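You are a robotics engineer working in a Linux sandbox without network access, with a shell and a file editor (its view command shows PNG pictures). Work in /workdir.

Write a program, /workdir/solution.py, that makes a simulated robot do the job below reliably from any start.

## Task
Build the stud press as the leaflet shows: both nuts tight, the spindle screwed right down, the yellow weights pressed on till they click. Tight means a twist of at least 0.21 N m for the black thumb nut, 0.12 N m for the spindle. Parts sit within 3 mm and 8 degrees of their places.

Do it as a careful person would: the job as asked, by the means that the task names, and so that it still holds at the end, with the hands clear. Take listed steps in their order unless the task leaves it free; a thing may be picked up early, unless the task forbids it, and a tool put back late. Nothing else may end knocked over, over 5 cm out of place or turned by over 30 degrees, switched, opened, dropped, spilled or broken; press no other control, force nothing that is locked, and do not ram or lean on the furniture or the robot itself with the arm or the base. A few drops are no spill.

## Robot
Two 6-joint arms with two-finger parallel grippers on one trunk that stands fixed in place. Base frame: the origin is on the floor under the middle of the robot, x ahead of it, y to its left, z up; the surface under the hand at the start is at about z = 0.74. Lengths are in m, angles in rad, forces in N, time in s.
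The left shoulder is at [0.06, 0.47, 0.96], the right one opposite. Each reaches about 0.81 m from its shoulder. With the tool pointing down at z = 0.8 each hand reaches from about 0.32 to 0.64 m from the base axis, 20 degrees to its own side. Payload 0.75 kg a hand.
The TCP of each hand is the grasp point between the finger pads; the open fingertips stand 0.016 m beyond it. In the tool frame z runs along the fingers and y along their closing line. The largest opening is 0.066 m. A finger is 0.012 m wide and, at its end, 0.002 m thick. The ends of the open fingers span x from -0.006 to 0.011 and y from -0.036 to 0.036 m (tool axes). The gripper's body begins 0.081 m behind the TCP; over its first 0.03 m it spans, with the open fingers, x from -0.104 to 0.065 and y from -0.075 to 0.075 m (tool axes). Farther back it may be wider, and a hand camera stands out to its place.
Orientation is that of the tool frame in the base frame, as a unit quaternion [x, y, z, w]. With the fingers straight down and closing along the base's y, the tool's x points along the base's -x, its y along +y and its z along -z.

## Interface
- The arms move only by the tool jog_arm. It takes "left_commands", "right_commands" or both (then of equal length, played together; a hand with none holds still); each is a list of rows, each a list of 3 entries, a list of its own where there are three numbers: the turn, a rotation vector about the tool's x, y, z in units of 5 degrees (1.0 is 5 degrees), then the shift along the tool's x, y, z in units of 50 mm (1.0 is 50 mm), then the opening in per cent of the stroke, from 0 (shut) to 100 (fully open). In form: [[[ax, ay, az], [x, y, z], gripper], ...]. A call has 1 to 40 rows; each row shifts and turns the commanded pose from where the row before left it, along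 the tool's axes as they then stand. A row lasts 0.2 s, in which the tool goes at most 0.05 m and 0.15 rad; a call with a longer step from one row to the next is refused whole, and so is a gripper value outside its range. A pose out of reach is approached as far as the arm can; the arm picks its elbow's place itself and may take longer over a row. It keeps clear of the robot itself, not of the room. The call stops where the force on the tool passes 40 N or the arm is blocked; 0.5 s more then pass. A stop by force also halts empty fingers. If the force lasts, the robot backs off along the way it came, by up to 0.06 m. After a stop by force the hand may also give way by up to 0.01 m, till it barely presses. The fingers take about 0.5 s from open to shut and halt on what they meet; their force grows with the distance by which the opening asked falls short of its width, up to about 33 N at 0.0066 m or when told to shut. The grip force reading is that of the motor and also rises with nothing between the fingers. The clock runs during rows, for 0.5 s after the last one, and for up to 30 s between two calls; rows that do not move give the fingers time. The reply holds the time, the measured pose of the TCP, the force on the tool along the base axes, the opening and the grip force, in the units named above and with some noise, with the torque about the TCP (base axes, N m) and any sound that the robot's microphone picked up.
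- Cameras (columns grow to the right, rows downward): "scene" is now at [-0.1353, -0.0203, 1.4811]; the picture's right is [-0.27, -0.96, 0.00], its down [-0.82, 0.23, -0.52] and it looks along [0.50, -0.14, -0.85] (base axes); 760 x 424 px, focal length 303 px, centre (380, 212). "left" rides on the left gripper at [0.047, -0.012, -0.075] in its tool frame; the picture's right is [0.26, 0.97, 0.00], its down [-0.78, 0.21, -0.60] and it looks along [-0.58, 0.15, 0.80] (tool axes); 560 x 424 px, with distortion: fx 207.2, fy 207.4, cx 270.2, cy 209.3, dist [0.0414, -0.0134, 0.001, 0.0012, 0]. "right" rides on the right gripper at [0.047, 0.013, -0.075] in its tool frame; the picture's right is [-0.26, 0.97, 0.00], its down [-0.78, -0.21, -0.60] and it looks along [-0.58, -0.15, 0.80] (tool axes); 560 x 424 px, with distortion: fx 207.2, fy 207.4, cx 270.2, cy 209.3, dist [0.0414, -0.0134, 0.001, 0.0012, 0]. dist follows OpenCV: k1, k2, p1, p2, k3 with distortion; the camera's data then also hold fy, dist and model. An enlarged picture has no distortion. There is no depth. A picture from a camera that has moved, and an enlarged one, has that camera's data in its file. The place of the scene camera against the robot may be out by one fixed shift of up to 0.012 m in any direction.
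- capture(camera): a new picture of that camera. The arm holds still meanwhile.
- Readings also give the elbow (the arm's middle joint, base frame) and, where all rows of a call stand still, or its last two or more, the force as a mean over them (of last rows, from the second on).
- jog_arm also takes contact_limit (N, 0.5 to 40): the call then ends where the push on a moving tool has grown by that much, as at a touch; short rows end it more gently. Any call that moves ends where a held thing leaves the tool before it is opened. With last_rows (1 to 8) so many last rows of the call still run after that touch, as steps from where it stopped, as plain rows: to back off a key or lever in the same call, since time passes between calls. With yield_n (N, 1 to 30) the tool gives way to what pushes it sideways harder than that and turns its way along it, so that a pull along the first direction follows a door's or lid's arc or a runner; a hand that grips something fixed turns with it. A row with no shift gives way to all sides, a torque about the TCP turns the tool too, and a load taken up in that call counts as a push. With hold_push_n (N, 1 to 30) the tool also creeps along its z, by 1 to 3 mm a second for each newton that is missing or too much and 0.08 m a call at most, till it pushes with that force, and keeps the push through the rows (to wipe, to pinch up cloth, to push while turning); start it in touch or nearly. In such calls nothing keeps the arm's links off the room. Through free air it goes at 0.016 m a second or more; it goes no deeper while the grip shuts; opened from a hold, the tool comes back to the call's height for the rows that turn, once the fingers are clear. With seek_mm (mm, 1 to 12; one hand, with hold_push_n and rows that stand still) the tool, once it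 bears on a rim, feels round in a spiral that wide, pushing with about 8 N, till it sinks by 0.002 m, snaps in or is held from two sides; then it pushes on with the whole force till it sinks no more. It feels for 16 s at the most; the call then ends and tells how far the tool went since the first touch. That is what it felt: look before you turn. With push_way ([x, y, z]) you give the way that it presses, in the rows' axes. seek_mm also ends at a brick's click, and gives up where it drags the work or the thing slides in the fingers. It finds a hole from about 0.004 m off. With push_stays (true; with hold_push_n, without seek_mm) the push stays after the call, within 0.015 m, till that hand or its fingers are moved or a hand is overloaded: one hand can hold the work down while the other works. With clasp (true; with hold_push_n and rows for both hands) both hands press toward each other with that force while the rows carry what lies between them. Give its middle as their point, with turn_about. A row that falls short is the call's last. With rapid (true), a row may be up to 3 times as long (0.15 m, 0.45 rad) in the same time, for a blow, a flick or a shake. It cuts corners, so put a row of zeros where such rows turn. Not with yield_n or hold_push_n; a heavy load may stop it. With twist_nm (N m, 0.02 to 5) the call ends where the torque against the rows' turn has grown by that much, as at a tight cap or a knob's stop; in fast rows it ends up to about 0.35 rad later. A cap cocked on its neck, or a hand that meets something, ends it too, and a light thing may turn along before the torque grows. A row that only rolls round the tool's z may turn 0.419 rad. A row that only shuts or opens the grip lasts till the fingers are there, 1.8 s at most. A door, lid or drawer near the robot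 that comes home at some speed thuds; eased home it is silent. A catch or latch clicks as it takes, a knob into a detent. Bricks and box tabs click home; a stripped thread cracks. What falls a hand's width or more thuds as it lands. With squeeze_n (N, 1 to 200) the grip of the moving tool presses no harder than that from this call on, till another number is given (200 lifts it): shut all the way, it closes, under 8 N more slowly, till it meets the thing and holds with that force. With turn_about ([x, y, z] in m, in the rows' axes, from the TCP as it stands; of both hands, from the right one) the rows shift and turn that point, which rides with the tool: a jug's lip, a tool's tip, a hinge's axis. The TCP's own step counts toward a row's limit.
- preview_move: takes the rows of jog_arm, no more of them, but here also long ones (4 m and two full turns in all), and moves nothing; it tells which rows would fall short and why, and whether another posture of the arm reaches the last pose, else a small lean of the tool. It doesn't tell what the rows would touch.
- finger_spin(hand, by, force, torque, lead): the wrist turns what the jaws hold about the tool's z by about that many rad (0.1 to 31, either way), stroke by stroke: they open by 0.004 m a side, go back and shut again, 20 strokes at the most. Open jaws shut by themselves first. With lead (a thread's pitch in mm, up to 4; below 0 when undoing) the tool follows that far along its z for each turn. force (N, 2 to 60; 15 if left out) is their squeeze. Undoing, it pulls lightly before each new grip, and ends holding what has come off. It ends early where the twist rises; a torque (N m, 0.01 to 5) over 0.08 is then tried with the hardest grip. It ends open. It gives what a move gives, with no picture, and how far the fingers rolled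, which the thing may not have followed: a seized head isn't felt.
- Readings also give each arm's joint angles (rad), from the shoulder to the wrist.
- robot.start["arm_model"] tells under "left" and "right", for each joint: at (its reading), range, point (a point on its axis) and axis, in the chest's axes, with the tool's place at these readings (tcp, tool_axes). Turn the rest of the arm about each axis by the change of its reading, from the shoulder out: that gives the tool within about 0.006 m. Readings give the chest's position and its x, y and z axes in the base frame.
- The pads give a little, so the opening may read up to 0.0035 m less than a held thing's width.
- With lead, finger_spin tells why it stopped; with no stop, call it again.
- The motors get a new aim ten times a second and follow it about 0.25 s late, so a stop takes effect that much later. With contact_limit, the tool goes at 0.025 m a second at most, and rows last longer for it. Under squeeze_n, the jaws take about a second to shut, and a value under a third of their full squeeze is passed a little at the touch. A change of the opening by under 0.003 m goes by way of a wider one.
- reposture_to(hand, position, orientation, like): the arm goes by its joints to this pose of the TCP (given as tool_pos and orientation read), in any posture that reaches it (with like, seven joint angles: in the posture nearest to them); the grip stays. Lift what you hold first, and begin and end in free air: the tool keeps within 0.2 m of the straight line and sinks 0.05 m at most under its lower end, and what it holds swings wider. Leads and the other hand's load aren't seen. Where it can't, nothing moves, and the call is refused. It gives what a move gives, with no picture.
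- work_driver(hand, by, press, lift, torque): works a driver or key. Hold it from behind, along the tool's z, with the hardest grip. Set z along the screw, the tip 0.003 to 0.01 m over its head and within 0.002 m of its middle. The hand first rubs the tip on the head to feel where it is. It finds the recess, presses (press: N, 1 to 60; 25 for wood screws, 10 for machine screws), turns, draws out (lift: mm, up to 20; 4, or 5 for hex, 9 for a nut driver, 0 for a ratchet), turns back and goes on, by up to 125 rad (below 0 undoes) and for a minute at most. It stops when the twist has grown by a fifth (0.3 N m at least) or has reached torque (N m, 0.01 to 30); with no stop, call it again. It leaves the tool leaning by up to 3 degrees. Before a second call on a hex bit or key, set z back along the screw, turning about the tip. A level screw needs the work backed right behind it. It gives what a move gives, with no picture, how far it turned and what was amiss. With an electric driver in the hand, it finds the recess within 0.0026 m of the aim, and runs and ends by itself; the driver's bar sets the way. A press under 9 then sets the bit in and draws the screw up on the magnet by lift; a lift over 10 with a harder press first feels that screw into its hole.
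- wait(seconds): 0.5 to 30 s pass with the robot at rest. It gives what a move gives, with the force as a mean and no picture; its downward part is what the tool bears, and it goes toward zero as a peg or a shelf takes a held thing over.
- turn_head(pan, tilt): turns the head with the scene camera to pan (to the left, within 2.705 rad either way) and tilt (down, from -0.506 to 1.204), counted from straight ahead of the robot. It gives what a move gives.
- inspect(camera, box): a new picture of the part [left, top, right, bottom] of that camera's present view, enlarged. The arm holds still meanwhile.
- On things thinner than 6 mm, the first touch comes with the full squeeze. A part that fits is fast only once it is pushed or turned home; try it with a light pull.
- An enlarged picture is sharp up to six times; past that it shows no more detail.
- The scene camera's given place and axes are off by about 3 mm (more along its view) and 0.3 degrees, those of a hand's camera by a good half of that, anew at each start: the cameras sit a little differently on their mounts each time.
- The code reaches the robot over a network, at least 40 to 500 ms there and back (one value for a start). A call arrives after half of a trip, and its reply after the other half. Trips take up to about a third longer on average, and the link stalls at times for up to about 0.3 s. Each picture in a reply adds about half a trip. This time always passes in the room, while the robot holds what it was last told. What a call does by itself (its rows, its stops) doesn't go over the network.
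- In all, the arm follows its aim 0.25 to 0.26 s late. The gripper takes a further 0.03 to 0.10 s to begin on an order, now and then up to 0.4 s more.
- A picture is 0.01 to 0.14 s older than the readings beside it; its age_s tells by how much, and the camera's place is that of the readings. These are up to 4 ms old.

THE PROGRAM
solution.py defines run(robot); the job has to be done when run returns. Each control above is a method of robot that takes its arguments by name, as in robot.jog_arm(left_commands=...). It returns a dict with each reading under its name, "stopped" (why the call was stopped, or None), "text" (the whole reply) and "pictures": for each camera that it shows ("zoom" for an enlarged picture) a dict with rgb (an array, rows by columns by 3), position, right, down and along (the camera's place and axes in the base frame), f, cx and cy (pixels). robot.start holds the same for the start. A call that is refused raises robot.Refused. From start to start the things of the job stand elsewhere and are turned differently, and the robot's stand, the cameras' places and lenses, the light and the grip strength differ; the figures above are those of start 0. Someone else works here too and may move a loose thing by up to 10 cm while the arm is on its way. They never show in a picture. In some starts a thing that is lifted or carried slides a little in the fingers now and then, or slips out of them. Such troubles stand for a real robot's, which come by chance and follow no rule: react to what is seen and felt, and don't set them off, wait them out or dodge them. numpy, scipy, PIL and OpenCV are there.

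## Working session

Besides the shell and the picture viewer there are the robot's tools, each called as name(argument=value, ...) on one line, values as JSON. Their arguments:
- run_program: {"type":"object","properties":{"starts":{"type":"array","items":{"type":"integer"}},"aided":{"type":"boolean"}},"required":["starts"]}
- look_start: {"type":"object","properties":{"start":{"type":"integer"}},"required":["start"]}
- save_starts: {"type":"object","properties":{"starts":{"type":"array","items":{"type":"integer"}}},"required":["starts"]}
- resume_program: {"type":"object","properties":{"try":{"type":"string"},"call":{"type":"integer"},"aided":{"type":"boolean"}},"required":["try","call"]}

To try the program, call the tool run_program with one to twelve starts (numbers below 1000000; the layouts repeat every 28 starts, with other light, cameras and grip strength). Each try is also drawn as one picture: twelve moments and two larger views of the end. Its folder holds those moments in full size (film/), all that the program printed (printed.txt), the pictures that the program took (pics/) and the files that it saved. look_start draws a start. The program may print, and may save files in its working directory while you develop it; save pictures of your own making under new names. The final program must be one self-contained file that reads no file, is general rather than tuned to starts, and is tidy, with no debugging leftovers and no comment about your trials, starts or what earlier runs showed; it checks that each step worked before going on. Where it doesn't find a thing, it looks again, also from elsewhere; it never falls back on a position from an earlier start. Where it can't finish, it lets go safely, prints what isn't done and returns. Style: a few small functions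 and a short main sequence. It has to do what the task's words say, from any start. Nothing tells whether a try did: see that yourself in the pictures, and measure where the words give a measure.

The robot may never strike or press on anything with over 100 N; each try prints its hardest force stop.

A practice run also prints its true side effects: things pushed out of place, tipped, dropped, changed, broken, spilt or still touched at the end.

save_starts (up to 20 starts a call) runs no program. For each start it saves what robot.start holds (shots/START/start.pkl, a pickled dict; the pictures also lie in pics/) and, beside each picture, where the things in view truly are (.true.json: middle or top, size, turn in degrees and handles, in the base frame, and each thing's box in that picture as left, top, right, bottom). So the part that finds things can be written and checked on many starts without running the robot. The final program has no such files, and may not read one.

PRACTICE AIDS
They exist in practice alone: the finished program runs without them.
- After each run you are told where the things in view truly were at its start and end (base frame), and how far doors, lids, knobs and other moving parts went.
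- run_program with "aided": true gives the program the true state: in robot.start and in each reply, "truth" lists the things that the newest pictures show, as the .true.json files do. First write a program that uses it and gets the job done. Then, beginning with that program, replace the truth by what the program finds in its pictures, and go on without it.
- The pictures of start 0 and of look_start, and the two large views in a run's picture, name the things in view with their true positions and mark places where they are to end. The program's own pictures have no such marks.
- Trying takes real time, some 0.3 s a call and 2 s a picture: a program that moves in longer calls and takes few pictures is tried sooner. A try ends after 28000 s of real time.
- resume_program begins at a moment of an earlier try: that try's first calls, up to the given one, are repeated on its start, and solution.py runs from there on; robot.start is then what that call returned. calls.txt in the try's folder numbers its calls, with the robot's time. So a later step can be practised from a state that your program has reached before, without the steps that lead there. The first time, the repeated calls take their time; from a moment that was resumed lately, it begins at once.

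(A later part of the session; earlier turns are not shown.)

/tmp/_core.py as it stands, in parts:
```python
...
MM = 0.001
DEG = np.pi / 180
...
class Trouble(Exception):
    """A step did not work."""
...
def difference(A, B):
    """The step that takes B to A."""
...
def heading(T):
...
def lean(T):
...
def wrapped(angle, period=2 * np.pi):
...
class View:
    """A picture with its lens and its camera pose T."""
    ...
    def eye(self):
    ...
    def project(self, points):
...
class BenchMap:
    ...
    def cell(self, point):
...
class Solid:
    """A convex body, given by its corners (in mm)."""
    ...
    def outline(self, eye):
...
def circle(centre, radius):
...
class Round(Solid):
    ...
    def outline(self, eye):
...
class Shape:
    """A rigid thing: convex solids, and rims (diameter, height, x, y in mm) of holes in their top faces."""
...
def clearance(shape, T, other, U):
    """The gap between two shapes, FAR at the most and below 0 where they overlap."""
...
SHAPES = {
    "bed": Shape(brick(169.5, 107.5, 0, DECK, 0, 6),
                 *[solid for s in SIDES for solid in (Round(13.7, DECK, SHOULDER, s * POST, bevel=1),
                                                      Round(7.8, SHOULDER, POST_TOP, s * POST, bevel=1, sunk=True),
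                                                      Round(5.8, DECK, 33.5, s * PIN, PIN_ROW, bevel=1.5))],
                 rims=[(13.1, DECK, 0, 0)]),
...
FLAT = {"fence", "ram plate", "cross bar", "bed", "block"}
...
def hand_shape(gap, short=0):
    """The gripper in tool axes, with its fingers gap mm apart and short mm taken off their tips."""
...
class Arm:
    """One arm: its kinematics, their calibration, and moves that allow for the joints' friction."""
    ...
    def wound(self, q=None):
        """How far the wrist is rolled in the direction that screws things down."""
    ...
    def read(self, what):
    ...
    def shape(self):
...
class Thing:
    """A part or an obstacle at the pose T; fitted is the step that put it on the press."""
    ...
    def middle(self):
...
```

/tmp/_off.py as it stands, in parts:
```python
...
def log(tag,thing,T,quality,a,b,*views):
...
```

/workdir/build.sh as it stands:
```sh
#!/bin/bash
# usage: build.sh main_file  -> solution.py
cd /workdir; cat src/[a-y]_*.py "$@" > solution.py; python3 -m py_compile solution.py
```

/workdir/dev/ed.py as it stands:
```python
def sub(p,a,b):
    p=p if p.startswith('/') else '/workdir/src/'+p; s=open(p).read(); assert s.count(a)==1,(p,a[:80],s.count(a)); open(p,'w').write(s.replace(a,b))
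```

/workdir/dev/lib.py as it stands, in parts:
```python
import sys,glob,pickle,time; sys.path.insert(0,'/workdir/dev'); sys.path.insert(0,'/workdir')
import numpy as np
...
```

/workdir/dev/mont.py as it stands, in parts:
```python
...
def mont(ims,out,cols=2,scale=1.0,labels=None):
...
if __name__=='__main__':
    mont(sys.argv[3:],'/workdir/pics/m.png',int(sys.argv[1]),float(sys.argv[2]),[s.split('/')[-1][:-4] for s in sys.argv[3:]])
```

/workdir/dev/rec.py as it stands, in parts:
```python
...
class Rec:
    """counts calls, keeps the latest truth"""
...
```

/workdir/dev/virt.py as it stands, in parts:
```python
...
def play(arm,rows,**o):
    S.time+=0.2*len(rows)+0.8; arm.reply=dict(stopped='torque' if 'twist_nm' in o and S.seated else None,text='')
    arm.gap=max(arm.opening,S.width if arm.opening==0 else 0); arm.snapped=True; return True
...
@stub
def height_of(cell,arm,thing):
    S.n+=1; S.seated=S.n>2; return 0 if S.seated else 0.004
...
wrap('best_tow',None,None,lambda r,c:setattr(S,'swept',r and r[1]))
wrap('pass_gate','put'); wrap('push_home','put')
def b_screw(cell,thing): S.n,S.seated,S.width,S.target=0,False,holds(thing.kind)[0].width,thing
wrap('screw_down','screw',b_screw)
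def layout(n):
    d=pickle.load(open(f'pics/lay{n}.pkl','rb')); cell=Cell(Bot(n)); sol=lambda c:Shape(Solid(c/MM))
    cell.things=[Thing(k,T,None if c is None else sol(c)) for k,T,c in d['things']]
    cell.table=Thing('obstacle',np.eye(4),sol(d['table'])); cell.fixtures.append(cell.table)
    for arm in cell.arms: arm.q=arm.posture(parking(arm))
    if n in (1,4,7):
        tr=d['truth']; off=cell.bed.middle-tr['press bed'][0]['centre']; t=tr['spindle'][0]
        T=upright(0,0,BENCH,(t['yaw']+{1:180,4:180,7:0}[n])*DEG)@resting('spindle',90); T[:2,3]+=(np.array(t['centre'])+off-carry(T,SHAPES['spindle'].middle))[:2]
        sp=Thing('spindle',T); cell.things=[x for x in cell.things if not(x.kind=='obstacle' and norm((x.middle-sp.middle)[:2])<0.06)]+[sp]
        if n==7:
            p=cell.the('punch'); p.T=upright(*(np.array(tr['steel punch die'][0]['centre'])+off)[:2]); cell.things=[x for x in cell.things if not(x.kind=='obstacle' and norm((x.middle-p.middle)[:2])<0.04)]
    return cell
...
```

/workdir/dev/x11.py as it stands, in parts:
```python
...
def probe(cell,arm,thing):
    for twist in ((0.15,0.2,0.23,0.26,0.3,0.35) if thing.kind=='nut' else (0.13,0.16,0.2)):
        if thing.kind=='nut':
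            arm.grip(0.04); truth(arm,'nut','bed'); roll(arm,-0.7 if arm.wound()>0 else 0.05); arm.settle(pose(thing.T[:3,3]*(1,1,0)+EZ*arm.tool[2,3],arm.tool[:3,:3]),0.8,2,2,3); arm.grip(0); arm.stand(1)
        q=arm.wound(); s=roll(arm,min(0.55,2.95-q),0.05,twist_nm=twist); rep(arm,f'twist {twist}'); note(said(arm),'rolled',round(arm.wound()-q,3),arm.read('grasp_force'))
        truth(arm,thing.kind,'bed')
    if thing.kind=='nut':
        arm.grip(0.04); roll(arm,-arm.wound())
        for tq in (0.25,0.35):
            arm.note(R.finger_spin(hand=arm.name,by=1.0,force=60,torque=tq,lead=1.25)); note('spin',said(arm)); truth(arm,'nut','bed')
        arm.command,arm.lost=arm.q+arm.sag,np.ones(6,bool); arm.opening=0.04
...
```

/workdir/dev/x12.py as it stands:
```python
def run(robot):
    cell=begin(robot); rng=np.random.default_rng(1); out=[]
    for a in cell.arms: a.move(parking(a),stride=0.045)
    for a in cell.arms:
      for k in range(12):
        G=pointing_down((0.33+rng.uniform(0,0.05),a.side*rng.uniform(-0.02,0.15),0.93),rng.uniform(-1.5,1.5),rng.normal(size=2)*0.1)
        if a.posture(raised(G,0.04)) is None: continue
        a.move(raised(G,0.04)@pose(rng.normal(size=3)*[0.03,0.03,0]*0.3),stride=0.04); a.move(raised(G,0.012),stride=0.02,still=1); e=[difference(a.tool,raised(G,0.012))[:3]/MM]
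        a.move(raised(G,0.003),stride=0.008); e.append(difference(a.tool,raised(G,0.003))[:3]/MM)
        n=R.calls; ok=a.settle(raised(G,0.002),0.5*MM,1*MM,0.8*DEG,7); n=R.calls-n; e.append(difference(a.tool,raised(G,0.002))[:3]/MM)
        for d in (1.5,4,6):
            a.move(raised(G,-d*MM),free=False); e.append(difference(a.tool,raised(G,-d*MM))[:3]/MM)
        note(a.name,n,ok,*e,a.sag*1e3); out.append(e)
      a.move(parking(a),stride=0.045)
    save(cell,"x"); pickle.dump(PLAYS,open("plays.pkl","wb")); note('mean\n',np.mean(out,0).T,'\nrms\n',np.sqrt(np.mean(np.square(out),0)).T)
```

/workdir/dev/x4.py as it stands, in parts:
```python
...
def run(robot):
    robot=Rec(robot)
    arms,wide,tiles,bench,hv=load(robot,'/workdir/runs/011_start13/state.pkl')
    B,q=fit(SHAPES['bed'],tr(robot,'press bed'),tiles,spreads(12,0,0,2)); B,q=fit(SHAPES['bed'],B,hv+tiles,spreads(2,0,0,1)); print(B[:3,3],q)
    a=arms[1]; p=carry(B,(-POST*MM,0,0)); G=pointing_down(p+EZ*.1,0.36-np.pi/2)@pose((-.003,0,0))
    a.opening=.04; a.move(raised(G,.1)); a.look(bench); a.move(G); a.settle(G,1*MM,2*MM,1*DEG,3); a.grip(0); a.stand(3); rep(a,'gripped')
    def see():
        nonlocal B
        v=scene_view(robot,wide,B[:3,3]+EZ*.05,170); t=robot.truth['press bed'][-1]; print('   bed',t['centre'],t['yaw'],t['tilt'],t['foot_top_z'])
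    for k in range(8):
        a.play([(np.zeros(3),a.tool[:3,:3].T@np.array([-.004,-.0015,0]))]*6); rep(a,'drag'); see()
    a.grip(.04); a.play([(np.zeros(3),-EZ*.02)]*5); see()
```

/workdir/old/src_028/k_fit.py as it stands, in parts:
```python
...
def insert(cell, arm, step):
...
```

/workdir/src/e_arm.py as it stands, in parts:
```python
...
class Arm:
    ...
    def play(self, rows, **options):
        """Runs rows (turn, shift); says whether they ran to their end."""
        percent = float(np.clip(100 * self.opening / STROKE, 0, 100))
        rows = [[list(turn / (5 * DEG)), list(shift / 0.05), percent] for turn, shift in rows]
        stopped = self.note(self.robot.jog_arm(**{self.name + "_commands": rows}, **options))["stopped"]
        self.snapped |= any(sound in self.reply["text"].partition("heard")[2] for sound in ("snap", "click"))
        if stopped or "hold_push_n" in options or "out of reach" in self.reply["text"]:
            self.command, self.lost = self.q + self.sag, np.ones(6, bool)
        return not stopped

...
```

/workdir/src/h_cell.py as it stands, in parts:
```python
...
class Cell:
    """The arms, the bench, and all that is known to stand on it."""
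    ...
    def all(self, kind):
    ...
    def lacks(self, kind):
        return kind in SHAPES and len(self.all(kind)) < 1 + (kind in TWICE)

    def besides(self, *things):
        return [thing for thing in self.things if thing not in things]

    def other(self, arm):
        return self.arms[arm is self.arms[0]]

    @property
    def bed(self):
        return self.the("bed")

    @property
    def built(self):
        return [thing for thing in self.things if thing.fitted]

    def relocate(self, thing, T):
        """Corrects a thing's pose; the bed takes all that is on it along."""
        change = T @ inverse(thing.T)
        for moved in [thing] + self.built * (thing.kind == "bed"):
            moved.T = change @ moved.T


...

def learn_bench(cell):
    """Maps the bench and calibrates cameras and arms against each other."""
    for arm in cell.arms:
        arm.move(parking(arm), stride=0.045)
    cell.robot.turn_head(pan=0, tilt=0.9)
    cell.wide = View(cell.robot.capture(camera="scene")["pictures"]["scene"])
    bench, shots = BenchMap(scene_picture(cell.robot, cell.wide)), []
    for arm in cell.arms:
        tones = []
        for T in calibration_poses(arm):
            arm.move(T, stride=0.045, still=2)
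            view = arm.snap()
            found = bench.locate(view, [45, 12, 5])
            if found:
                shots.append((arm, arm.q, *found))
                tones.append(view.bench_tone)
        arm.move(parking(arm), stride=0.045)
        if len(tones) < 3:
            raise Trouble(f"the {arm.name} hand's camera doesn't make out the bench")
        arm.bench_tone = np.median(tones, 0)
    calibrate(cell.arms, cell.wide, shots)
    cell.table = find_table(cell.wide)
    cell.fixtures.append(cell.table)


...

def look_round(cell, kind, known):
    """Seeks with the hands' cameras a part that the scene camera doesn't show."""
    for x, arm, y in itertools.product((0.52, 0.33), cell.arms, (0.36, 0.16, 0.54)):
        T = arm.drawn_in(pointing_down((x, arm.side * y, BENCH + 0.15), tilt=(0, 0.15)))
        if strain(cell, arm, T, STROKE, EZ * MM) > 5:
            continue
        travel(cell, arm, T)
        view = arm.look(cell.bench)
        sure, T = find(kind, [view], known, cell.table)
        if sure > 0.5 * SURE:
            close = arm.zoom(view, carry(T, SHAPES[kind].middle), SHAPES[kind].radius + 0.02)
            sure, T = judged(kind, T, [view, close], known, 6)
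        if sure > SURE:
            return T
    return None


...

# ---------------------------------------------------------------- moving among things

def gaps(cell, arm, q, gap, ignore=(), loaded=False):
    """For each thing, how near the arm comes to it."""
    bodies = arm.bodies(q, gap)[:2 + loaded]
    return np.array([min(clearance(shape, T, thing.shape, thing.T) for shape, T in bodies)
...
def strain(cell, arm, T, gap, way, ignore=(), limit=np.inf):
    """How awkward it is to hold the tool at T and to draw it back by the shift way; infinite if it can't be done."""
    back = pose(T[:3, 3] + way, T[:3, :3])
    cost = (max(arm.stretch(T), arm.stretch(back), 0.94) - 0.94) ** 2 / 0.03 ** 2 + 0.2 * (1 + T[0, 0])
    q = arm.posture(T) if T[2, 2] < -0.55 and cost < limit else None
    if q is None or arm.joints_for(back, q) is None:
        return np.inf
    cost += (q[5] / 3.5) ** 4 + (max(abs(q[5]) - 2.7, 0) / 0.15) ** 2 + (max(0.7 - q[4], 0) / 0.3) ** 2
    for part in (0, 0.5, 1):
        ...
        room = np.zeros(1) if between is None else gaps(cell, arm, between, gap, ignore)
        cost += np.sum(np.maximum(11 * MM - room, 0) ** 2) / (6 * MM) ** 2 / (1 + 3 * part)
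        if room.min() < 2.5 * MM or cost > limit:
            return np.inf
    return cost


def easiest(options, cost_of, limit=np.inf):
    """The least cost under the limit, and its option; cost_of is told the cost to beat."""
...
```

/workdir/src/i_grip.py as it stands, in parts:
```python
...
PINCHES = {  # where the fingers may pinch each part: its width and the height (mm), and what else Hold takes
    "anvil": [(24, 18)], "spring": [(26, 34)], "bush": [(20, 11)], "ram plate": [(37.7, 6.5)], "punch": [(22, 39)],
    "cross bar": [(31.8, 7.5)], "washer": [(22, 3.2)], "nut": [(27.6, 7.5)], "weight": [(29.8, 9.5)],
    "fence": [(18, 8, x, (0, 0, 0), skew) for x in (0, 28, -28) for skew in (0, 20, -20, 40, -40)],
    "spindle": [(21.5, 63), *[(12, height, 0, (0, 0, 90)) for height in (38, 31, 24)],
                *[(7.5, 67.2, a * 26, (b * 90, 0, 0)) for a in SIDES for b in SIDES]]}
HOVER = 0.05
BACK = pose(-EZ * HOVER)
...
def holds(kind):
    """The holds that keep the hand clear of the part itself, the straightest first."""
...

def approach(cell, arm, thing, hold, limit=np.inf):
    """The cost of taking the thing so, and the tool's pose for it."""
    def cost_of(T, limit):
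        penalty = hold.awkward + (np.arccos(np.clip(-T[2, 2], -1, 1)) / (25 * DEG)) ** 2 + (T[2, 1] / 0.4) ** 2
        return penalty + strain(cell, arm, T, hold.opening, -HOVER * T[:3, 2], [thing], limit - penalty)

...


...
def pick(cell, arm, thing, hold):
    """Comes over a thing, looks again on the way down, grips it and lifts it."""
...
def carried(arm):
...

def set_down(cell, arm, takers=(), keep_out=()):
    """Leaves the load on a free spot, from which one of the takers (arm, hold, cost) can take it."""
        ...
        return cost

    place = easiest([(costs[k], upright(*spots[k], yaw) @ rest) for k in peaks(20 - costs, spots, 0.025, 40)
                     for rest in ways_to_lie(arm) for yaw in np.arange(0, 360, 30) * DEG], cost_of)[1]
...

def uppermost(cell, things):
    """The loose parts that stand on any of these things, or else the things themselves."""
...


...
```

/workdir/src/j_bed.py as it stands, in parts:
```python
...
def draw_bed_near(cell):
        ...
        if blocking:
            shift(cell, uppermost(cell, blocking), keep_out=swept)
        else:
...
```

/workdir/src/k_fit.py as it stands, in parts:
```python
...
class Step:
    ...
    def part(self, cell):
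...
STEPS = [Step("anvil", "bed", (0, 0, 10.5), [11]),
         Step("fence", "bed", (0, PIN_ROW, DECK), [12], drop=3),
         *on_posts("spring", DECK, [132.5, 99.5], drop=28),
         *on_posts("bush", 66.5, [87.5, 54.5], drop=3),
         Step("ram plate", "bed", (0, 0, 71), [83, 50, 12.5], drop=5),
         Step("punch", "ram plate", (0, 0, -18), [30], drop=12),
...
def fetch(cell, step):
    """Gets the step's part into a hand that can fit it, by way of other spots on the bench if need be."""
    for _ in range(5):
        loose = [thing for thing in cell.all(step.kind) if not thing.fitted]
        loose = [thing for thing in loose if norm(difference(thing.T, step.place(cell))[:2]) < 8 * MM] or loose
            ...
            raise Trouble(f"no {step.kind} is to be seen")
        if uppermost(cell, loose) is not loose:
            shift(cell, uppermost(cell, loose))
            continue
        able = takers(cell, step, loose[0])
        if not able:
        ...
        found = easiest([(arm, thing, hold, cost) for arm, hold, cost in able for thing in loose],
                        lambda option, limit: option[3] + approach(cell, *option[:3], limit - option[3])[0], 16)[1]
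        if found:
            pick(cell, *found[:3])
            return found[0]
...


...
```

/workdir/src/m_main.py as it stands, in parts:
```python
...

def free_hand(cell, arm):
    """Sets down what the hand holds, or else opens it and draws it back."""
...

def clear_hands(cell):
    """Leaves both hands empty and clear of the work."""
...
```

```bash
cd /workdir; ./py - <<'EOF'
from ed import sub
sub('h_cell.py','''        cost += np.sum(np.maximum(11 * MM - room, 0) ** 2) / (6 * MM) ** 2 / (1 + 3 * part)
        if room.min() < 2.5 * MM or cost > limit:
''','''        cost += np.sum(np.maximum(11 * MM - room, 0) ** 2) / (6 * MM) ** 2 / (1 + 3 * part) + CRAMPED * (room.min() < 2.5 * MM)
        if room.min() < -1 * MM or cost > limit:
''')
sub('h_cell.py','''# ---------------------------------------------------------------- moving among things
''','''# ---------------------------------------------------------------- moving among things

CRAMPED = 30

''')
sub('i_grip.py','''def approach(cell, arm, thing, hold, limit=np.inf):''','''def approach(cell, arm, thing, hold, limit=np.inf, ignore=()):''')
sub('i_grip.py','''-HOVER * T[:3, 2], [thing], limit - penalty)''','''-HOVER * T[:3, 2], [thing, *ignore], limit - penalty)''')
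s=open('src/i_grip.py').read()
a=s.index('def uppermost(')
s=s[:a]+'''def lying_on(cell, things):
    """The loose parts that rest on any of these things."""
    return [other for other in cell.loose if any(
        thing.kind in FLAT and other.middle[2] > thing.middle[2] + 8 * MM
        and clearance(other.shape, other.T, thing.shape, thing.T) < 2 * MM for thing in things)]


def handiest(cell, things, ignore=()):
    """The least cost of taking one of these parts, and the arm, the part and the hold for it."""
    options = [(arm, thing, hold) for thing in things for hold in holds(thing.kind) for arm in cell.arms]
    cost, found = easiest(options, lambda option, limit: approach(cell, *option, limit, ignore)[0])
    return cost, found


def in_the_way(cell, things):
    """The loose parts that keep a hand from taking one of these, and the room that the hand needs."""
    found = handiest(cell, things, cell.loose)[1]
    if not found:
        raise Trouble(f"neither hand can take the {things[0].kind}")
    T, hand = approach(cell, *found, ignore=cell.loose)[1], hand_shape(round(found[2].opening / MM))
    room = [Thing("obstacle", U, hand) for U in (T, T @ BACK)]
    return [other for other in cell.loose if other is not found[1]
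            and min(clearance(hand, part.T, other.shape, other.T) for part in room) < 8 * MM], room


def shift(cell, things, takers=(), keep_out=()):
    """Moves the handiest of these parts to a better spot on the bench, or first a part that is in its way."""
    if lying_on(cell, things):
        things, takers = lying_on(cell, things), ()
    cost, found = handiest(cell, things)
    if cost > CRAMPED:
        blocking, room = in_the_way(cell, things)
        other = handiest(cell, blocking)[1]
        if other:
            found, takers, keep_out = other, (), [*keep_out, *room]
    if not found:
        raise Trouble(f"neither hand can take the {things[0].kind}")
    pick(cell, *found)
    set_down(cell, found[0], takers, keep_out)
'''
s=s.replace('''    cost, found = easiest(options, lambda option, limit: approach(cell, *option, limit, ignore)[0])
    return cost, found
''','''    return easiest(options, lambda option, limit: approach(cell, *option, limit, ignore)[0])
''')
open('src/i_grip.py','w').write(s)
sub('h_cell.py','''    def relocate(self''','''    @property
    def loose(self):
        return [thing for thing in self.things if thing.kind in PINCHES and not thing.fitted]

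    def relocate(self''')
sub('j_bed.py','shift(cell, uppermost(cell, blocking), keep_out=swept)','shift(cell, blocking, keep_out=swept)')
sub('k_fit.py','''        if uppermost(cell, loose) is not loose:
            shift(cell, uppermost(cell, loose))
            continue
''','')
sub('k_fit.py','''        if found:
            pick(cell, *found[:3])''','''        if found and not lying_on(cell, [found[1]]):
            pick(cell, *found[:3])''')
sub('k_fit.py','''approach(cell, *option[:3], limit - option[3])[0], 16)[1]''','''approach(cell, *option[:3], limit - option[3])[0], able[0][2] + 12)[1]''')
sub('k_fit.py','for _ in range(5):\n        loose','for _ in range(6):\n        loose')
EOF
cat > dev/harness.py <<'EOF'


import sys,os,time,pickle,glob,io,traceback; sys.path.insert(0,'/workdir/dev')
from rec import Rec
np.set_printoptions(precision=1,suppress=True,linewidth=190)
R=None; CELL=None; T0=time.time()
def note(*a):
    with open('log.txt','a') as f: print(f'[{R.calls:4d} {R.clock:6.0f}]',*a,file=f)
def packed(v): return dict(T=v.T,focal=v.focal,centre=v.centre,dist=v.dist,size=v.size,bench_tone=v.__dict__.get('bench_tone'),rgb=cv2.imencode('.jpg',v.rgb,[1,96])[1],blocked=cv2.imencode('.png',v.blocked)[1])
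def unpacked(d):
    v=View.__new__(View); v.__dict__.update(d); v.rgb=cv2.imdecode(d['rgb'],1); v.blocked=cv2.imdecode(d['blocked'],0); return v
def kind_of(shape): return next((k for k,v in SHAPES.items() if v is shape),None)
def flat_things(things): return [(t.kind,t.T,t.shape.corners if t.kind=='obstacle' else None,STEPS.index(t.fitted) if t.fitted else None) for t in things]
def unflat(th):
    out=[Thing(k,T,None if c is None else Shape(Solid(c/MM))) for k,T,c,f in th]
    for t,x in zip(out,th): t.fitted=None if x[3] is None else STEPS[x[3]]
    return out
def logged(path):
    d=pickle.load(open(sorted(glob.glob('/workdir/runs/'+path+'*.pkl'))[0],'rb')); d['views']=[unpacked(v) for v in d['views']]; return d
def said(a): return ' | '.join(l for l in a.reply['text'].split('\n') if not l.startswith(('left_','right_','chest','head','clock')))[:300]
def brief(x):
    if isinstance(x,Cell): return ''
    if isinstance(x,Arm): return x.name[0].upper()
    if isinstance(x,Thing): return f'{x.kind}@{np.round(x.T[:3,3]/MM).astype(int).tolist()}'+(f'/{lean(x.T)/DEG:.0f}' if lean(x.T)>0.1 else '')
    if isinstance(x,Hold): return f'hold{x.angle/DEG:.0f}~{x.awkward:.0f}w{x.width/MM:.0f}'
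    if isinstance(x,Step): return f'step{STEPS.index(x)}:{x.kind}'
    if isinstance(x,np.ndarray) and x.shape==(4,4): return ''
    if isinstance(x,(list,tuple)): return '['+' '.join(filter(None,[brief(y) for y in x[:3]]))+']'
    if isinstance(x,(float,np.floating)): return f'{x:.4g}'
    return str(x)
def traced(name,after=None,enter=True):
    f=globals()[name]
    def g(*a,**k):
        if enter: note('>',name,*filter(None,[brief(x) for x in a]))
        try: r=f(*a,**k)
        except Exception as e:
            if not hasattr(e,'told'):
                e.told=True; note('TROUBLE',name,repr(e))
                if not isinstance(e,Trouble): note(traceback.format_exc()[-900:])
                dump_state('trouble')
            raise
        if after: after(r,*a,**k)
        return r
    globals()[name]=g
def dump_state(tag,views=()):
    c=CELL; pickle.dump(dict(things=flat_things(c.things),table=c.table and c.table.shape.corners,truth=R.truth,views=[packed(v) for v in views],
        arms=[dict(q=a.q,fix=a.fix,offsets=a.offsets,mount=a.mount,gap=a.gap,load=a.load and a.load.kind,load_pose=a.load_pose) for a in c.arms]),open(f's{R.calls:04d}_{tag}.pkl','wb'))
_refit=refit
def refit(shape,T,views,spread,others=()):
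    U,q=_refit(shape,T,views,spread,others); tag=sys._getframe(1).f_code.co_name; kind=kind_of(shape); d=difference(U,T)
    note('   ',tag,kind,U[:3,3]/MM,'lean %.1f'%(lean(U)/DEG),'d',d[:3]/MM,d[3:]/DEG,'q %.2f'%q)
    pickle.dump(dict(kind=kind,T0=T,T=U,spread=spread,others=[(kind_of(s),V) for s,V in others if kind_of(s)],views=[packed(v) for v in views]),open(f'v{R.calls:04d}_{tag}_{kind.replace(" ","")}.pkl','wb'))
    return U,q
_find=find
def find(kind,views,things,table):
    q,T=_find(kind,views,things,table); hand=views[0].dist.any()
    if hand or q<0.4: note('    find',kind,'hand' if hand else '','%.2f'%q,None if T is None else (T[:3,3]/MM,round(lean(T)/DEG)))
    if hand: dump_state('look_'+kind.replace(' ',''),views)
    return q,T
def state(a,place=None):
    s=f"F {a.read('force')} T {np.round(a.read('torque')*1000)} gap {a.gap/MM:.1f} {a.reply['stopped'] or ''}"
    if place is not None and a.load: d=difference(carried(a),place); s=f'{d[:3]/MM} {d[3:]/DEG} '+s
    return s
_init=Cell.__init__
def _cell(s,robot):
    global CELL; CELL=s; _init(s,robot)
Cell.__init__=_cell
def _surveyed(r,cell):
    note('  bed',brief(cell.bed) if cell.all('bed') else None,'%.0f'%(heading(cell.bed.T)/DEG) if cell.all('bed') else '','lacks',[k for k in SHAPES if cell.lacks(k)],'clutter',len(cell.all('obstacle'))); dump_state('survey',[cell.scene])
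traced('learn_bench'); traced('survey',_surveyed); traced('do_step',lambda r,c,s:note('DONE',brief(s),'cpu %.0f real %.0f'%(time.process_time(),time.time()-T0)))
for _n in ('pick','set_down','shift','tow','look_round','clear_hands','screw_down','tighten','line_up'): traced(_n)
traced('free_hand',enter=False); traced('let_go',enter=False); traced('park',enter=False)
traced('peck',lambda r,a,place,gate:note('   peck %.1f'%(gate/MM),bool(r),state(a,place)),False)
traced('push_home',lambda r,a,step,place,h:note('   home %.1f'%(h/MM),state(a,place),a.snapped),False)
traced('stroke',lambda r,a,t,most,rate,tw,**o:note('   stroke',tw,o,r,LAST['twist']),False)
traced('height_of',lambda r,c,a,t:note('   height %.1f'%(r/MM),'yaw %.0f'%(wrapped(heading(t.T)-heading(c.bed.T),np.pi)/DEG)),False)
_play=Arm.play; PLAYS=[]; LAST={}
def _logged_play(a,rows,**o):
    q0=a.q; c=a.command; ok=_play(a,rows,**o); text=a.reply['text']
    PLAYS.append(dict(call=R.calls,arm=a.name,q0=q0,q=a.q,c=c,sag=a.sag,n=len(rows),o=o,ok=ok,F=a.read('force'),T=a.read('torque'),clock=R.clock,said=said(a),tool=a.tool,gap=a.gap,opening=a.opening,grip=a.read('grasp_force')))
    if 'twist_nm' in o: LAST['twist']=f"rolled {a.wound()-a.wound(q0):.2f} grip {a.read('grasp_force'):.0f} "+state(a)
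    elif not ok or 'heard' in text or 'out of reach' in text: note('   !',a.name,said(a),state(a))
    return ok
Arm.play=_logged_play
_run=run
def run(robot):
    global R
    R=Rec(robot)
    try: _run(R); dump_state('end'); note('END')
    finally: pickle.dump(PLAYS,open('plays.pkl','wb'))
EOF
cat > dev/off.py <<'EOF'
"""offline access to logged runs"""
import sys,os; sys.path.insert(0,'/workdir'); sys.path.insert(0,'/workdir/dev')
from lib import *
_h=open('/workdir/dev/harness.py').read(); exec(_h[_h.index('def packed'):_h.index('def said')],globals())
class Bot:
    Refused=Exception
    def __init__(s,n): s.start=pickle.load(open(f'/workdir/shots/{n}/start.pkl','rb'))
def state(path):
    d=logged(path); c=Cell(Bot(0)); c.things=unflat(d['things']); c.table=Thing('obstacle',np.eye(4),Shape(Solid(d['table']/MM))); c.fixtures.append(c.table); c.views=d['views']; c.truth=d['truth']
    for a,x in zip(c.arms,d['arms']):
        a.__dict__.update(x); a.load=x['load'] and Thing(x['load'],np.eye(4))
    return c
def overlay(v,items,others=(),gamma=0.8):
    im=(255*(v.rgb/255.)**gamma).astype(np.uint8)
    for s,T in items:
        for x,y in v.project(s.outline(T,v,others)[0])[::2]: cv2.circle(im,(int(x*16),int(y*16)),14,(255,0,255),-1,cv2.LINE_AA,4)
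    return im
EOF
cat > dev/show.py <<'EOF'
"""show.py cols scale run/prefix ... : logged fits with their outlines -> pics/m.png ; prefix ending in :0 or :1 picks one view"""
from off import *
ims=[]
for p in sys.argv[3:]:
    p,_,k=p.partition(':'); d=logged(p)
    for v in (d['views'][int(k):int(k)+1] if k else d['views']):
        im=overlay(v,[(t.shape,t.T) for t in unflat(d['things'])] if 'things' in d else [(SHAPES[d['kind']],d['T'])],[(SHAPES[a],b) for a,b in d.get('others',[])])
        im=cv2.resize(im,None,fx=float(sys.argv[2]),fy=float(sys.argv[2]),interpolation=cv2.INTER_AREA); cv2.putText(im,p[3:],(3,12),0,0.45,(255,255,0),1); ims.append(im)
mont(ims,'pics/m.png',int(sys.argv[1]))
EOF
cat dev/mont.py; export ONLY=fence,spindle,punch,ram; (timeout 570 ./py dev/virt.py 1 6 3 > /tmp/v1 2>&1 &  timeout 570 ./py dev/virt.py 5 10 12 > /tmp/v2 2>&1; wait); cat /tmp/v1 /tmp/v2 | cut -c1-900
```

```text
import sys,cv2,numpy as np
def mont(ims,out,cols=2,scale=1.0,labels=None):
    ims=[cv2.imread(i) if isinstance(i,str) else np.ascontiguousarray(i[...,::-1]) for i in ims]
    if labels:
        for m,l in zip(ims,labels): cv2.putText(m,str(l),(4,18),0,0.6,(0,255,255),2)
    h=max(i.shape[0] for i in ims); w=max(i.shape[1] for i in ims)
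    rows=(len(ims)+cols-1)//cols
    W=np.zeros((h*rows,w*cols,3),np.uint8)
    for k,m in enumerate(ims): W[k//cols*h:k//cols*h+m.shape[0],k%cols*w:k%cols*w+m.shape[1]]=m
    if scale!=1: W=cv2.resize(W,None,fx=scale,fy=scale,interpolation=cv2.INTER_AREA)
    cv2.imwrite(out,W)
if __name__=='__main__':
    mont(sys.argv[3:],'/workdir/pics/m.png',int(sys.argv[1]),float(sys.argv[2]),[s.split('/')[-1][:-4] for s in sys.argv[3:]])
start 1 bed(47,16,-88): busL0>(28,12) fenR0>(40,-28) nutL0>(28,18) sprR-22>(34,-14) TOWL15>(32,-1,-135;2) anvL0 fenR0 punL0 spiL0~3>(35,21,lying) spiR52 | sim 495s cpu 47s ['anvil 23s']
    close: spindle/pick/hand/obstacle -0.9
start 6 bed(46,6,-81): sprL0>(28,10) busR0>(32,-14) ramL0>(30,20) TOWR30>(32,-1,-151;2) anvL0 fenR-45~7>(48,-20) fenR0 punL0 spiL-52 | sim 443s cpu 51s ['anvil 21s']
start 3 bed(45,-1,-84): punL0>(32,32) fenL0>(30,38) ramL0>(26,22) TOWL15>(33,3,-25;26) nutR0>(30,-14) TOWL15>(32,-0,-54;0) anvL22 fenL7 punL0 spiL52 | sim 485s cpu 36s ['anvil 23s']
    close: ram plate/set/hand/obstacle -0.4, anvil/put/hand/bed 1.7
start 5 bed(34,-11,-106): TOWR15>(31,-1,-75;0) anvL22 fenR0 punL-105>(27,14,lying) punL-52 spiL-7 | sim 329s cpu 55s ['punch 38s']
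    close: anvil/put/hand/bed 1.7
start 10 bed(50,-1,-76): ramL0>(38,24) TOWL30>(33,4,-18;22) busR0>(38,-16) TOWL15>(33,0,-49;1) anvL22 fenR7 punL0 spiL52 | sim 436s cpu 35s []
    close: anvil/put/hand/bed 1.7
start 12 bed(43,-3,69): ramL0>(36,24) TOWL30>(32,5,137;23) TOWL15>(31,-1,103;0) anvL22 fenR0 punL0 spiL52 | sim 398s cpu 35s []
    close: anvil/put/hand/bed 1.7
```

```bash
cd /workdir; ./py - <<'EOF'
from ed import sub
sub('i_grip.py','spots, 0.025, 40)','spots, 0.025, 80)')
EOF
./build.sh dev/harness.py && python3 -c "import solution" && cp -r src old/src_029
```

```text
(no output)
```

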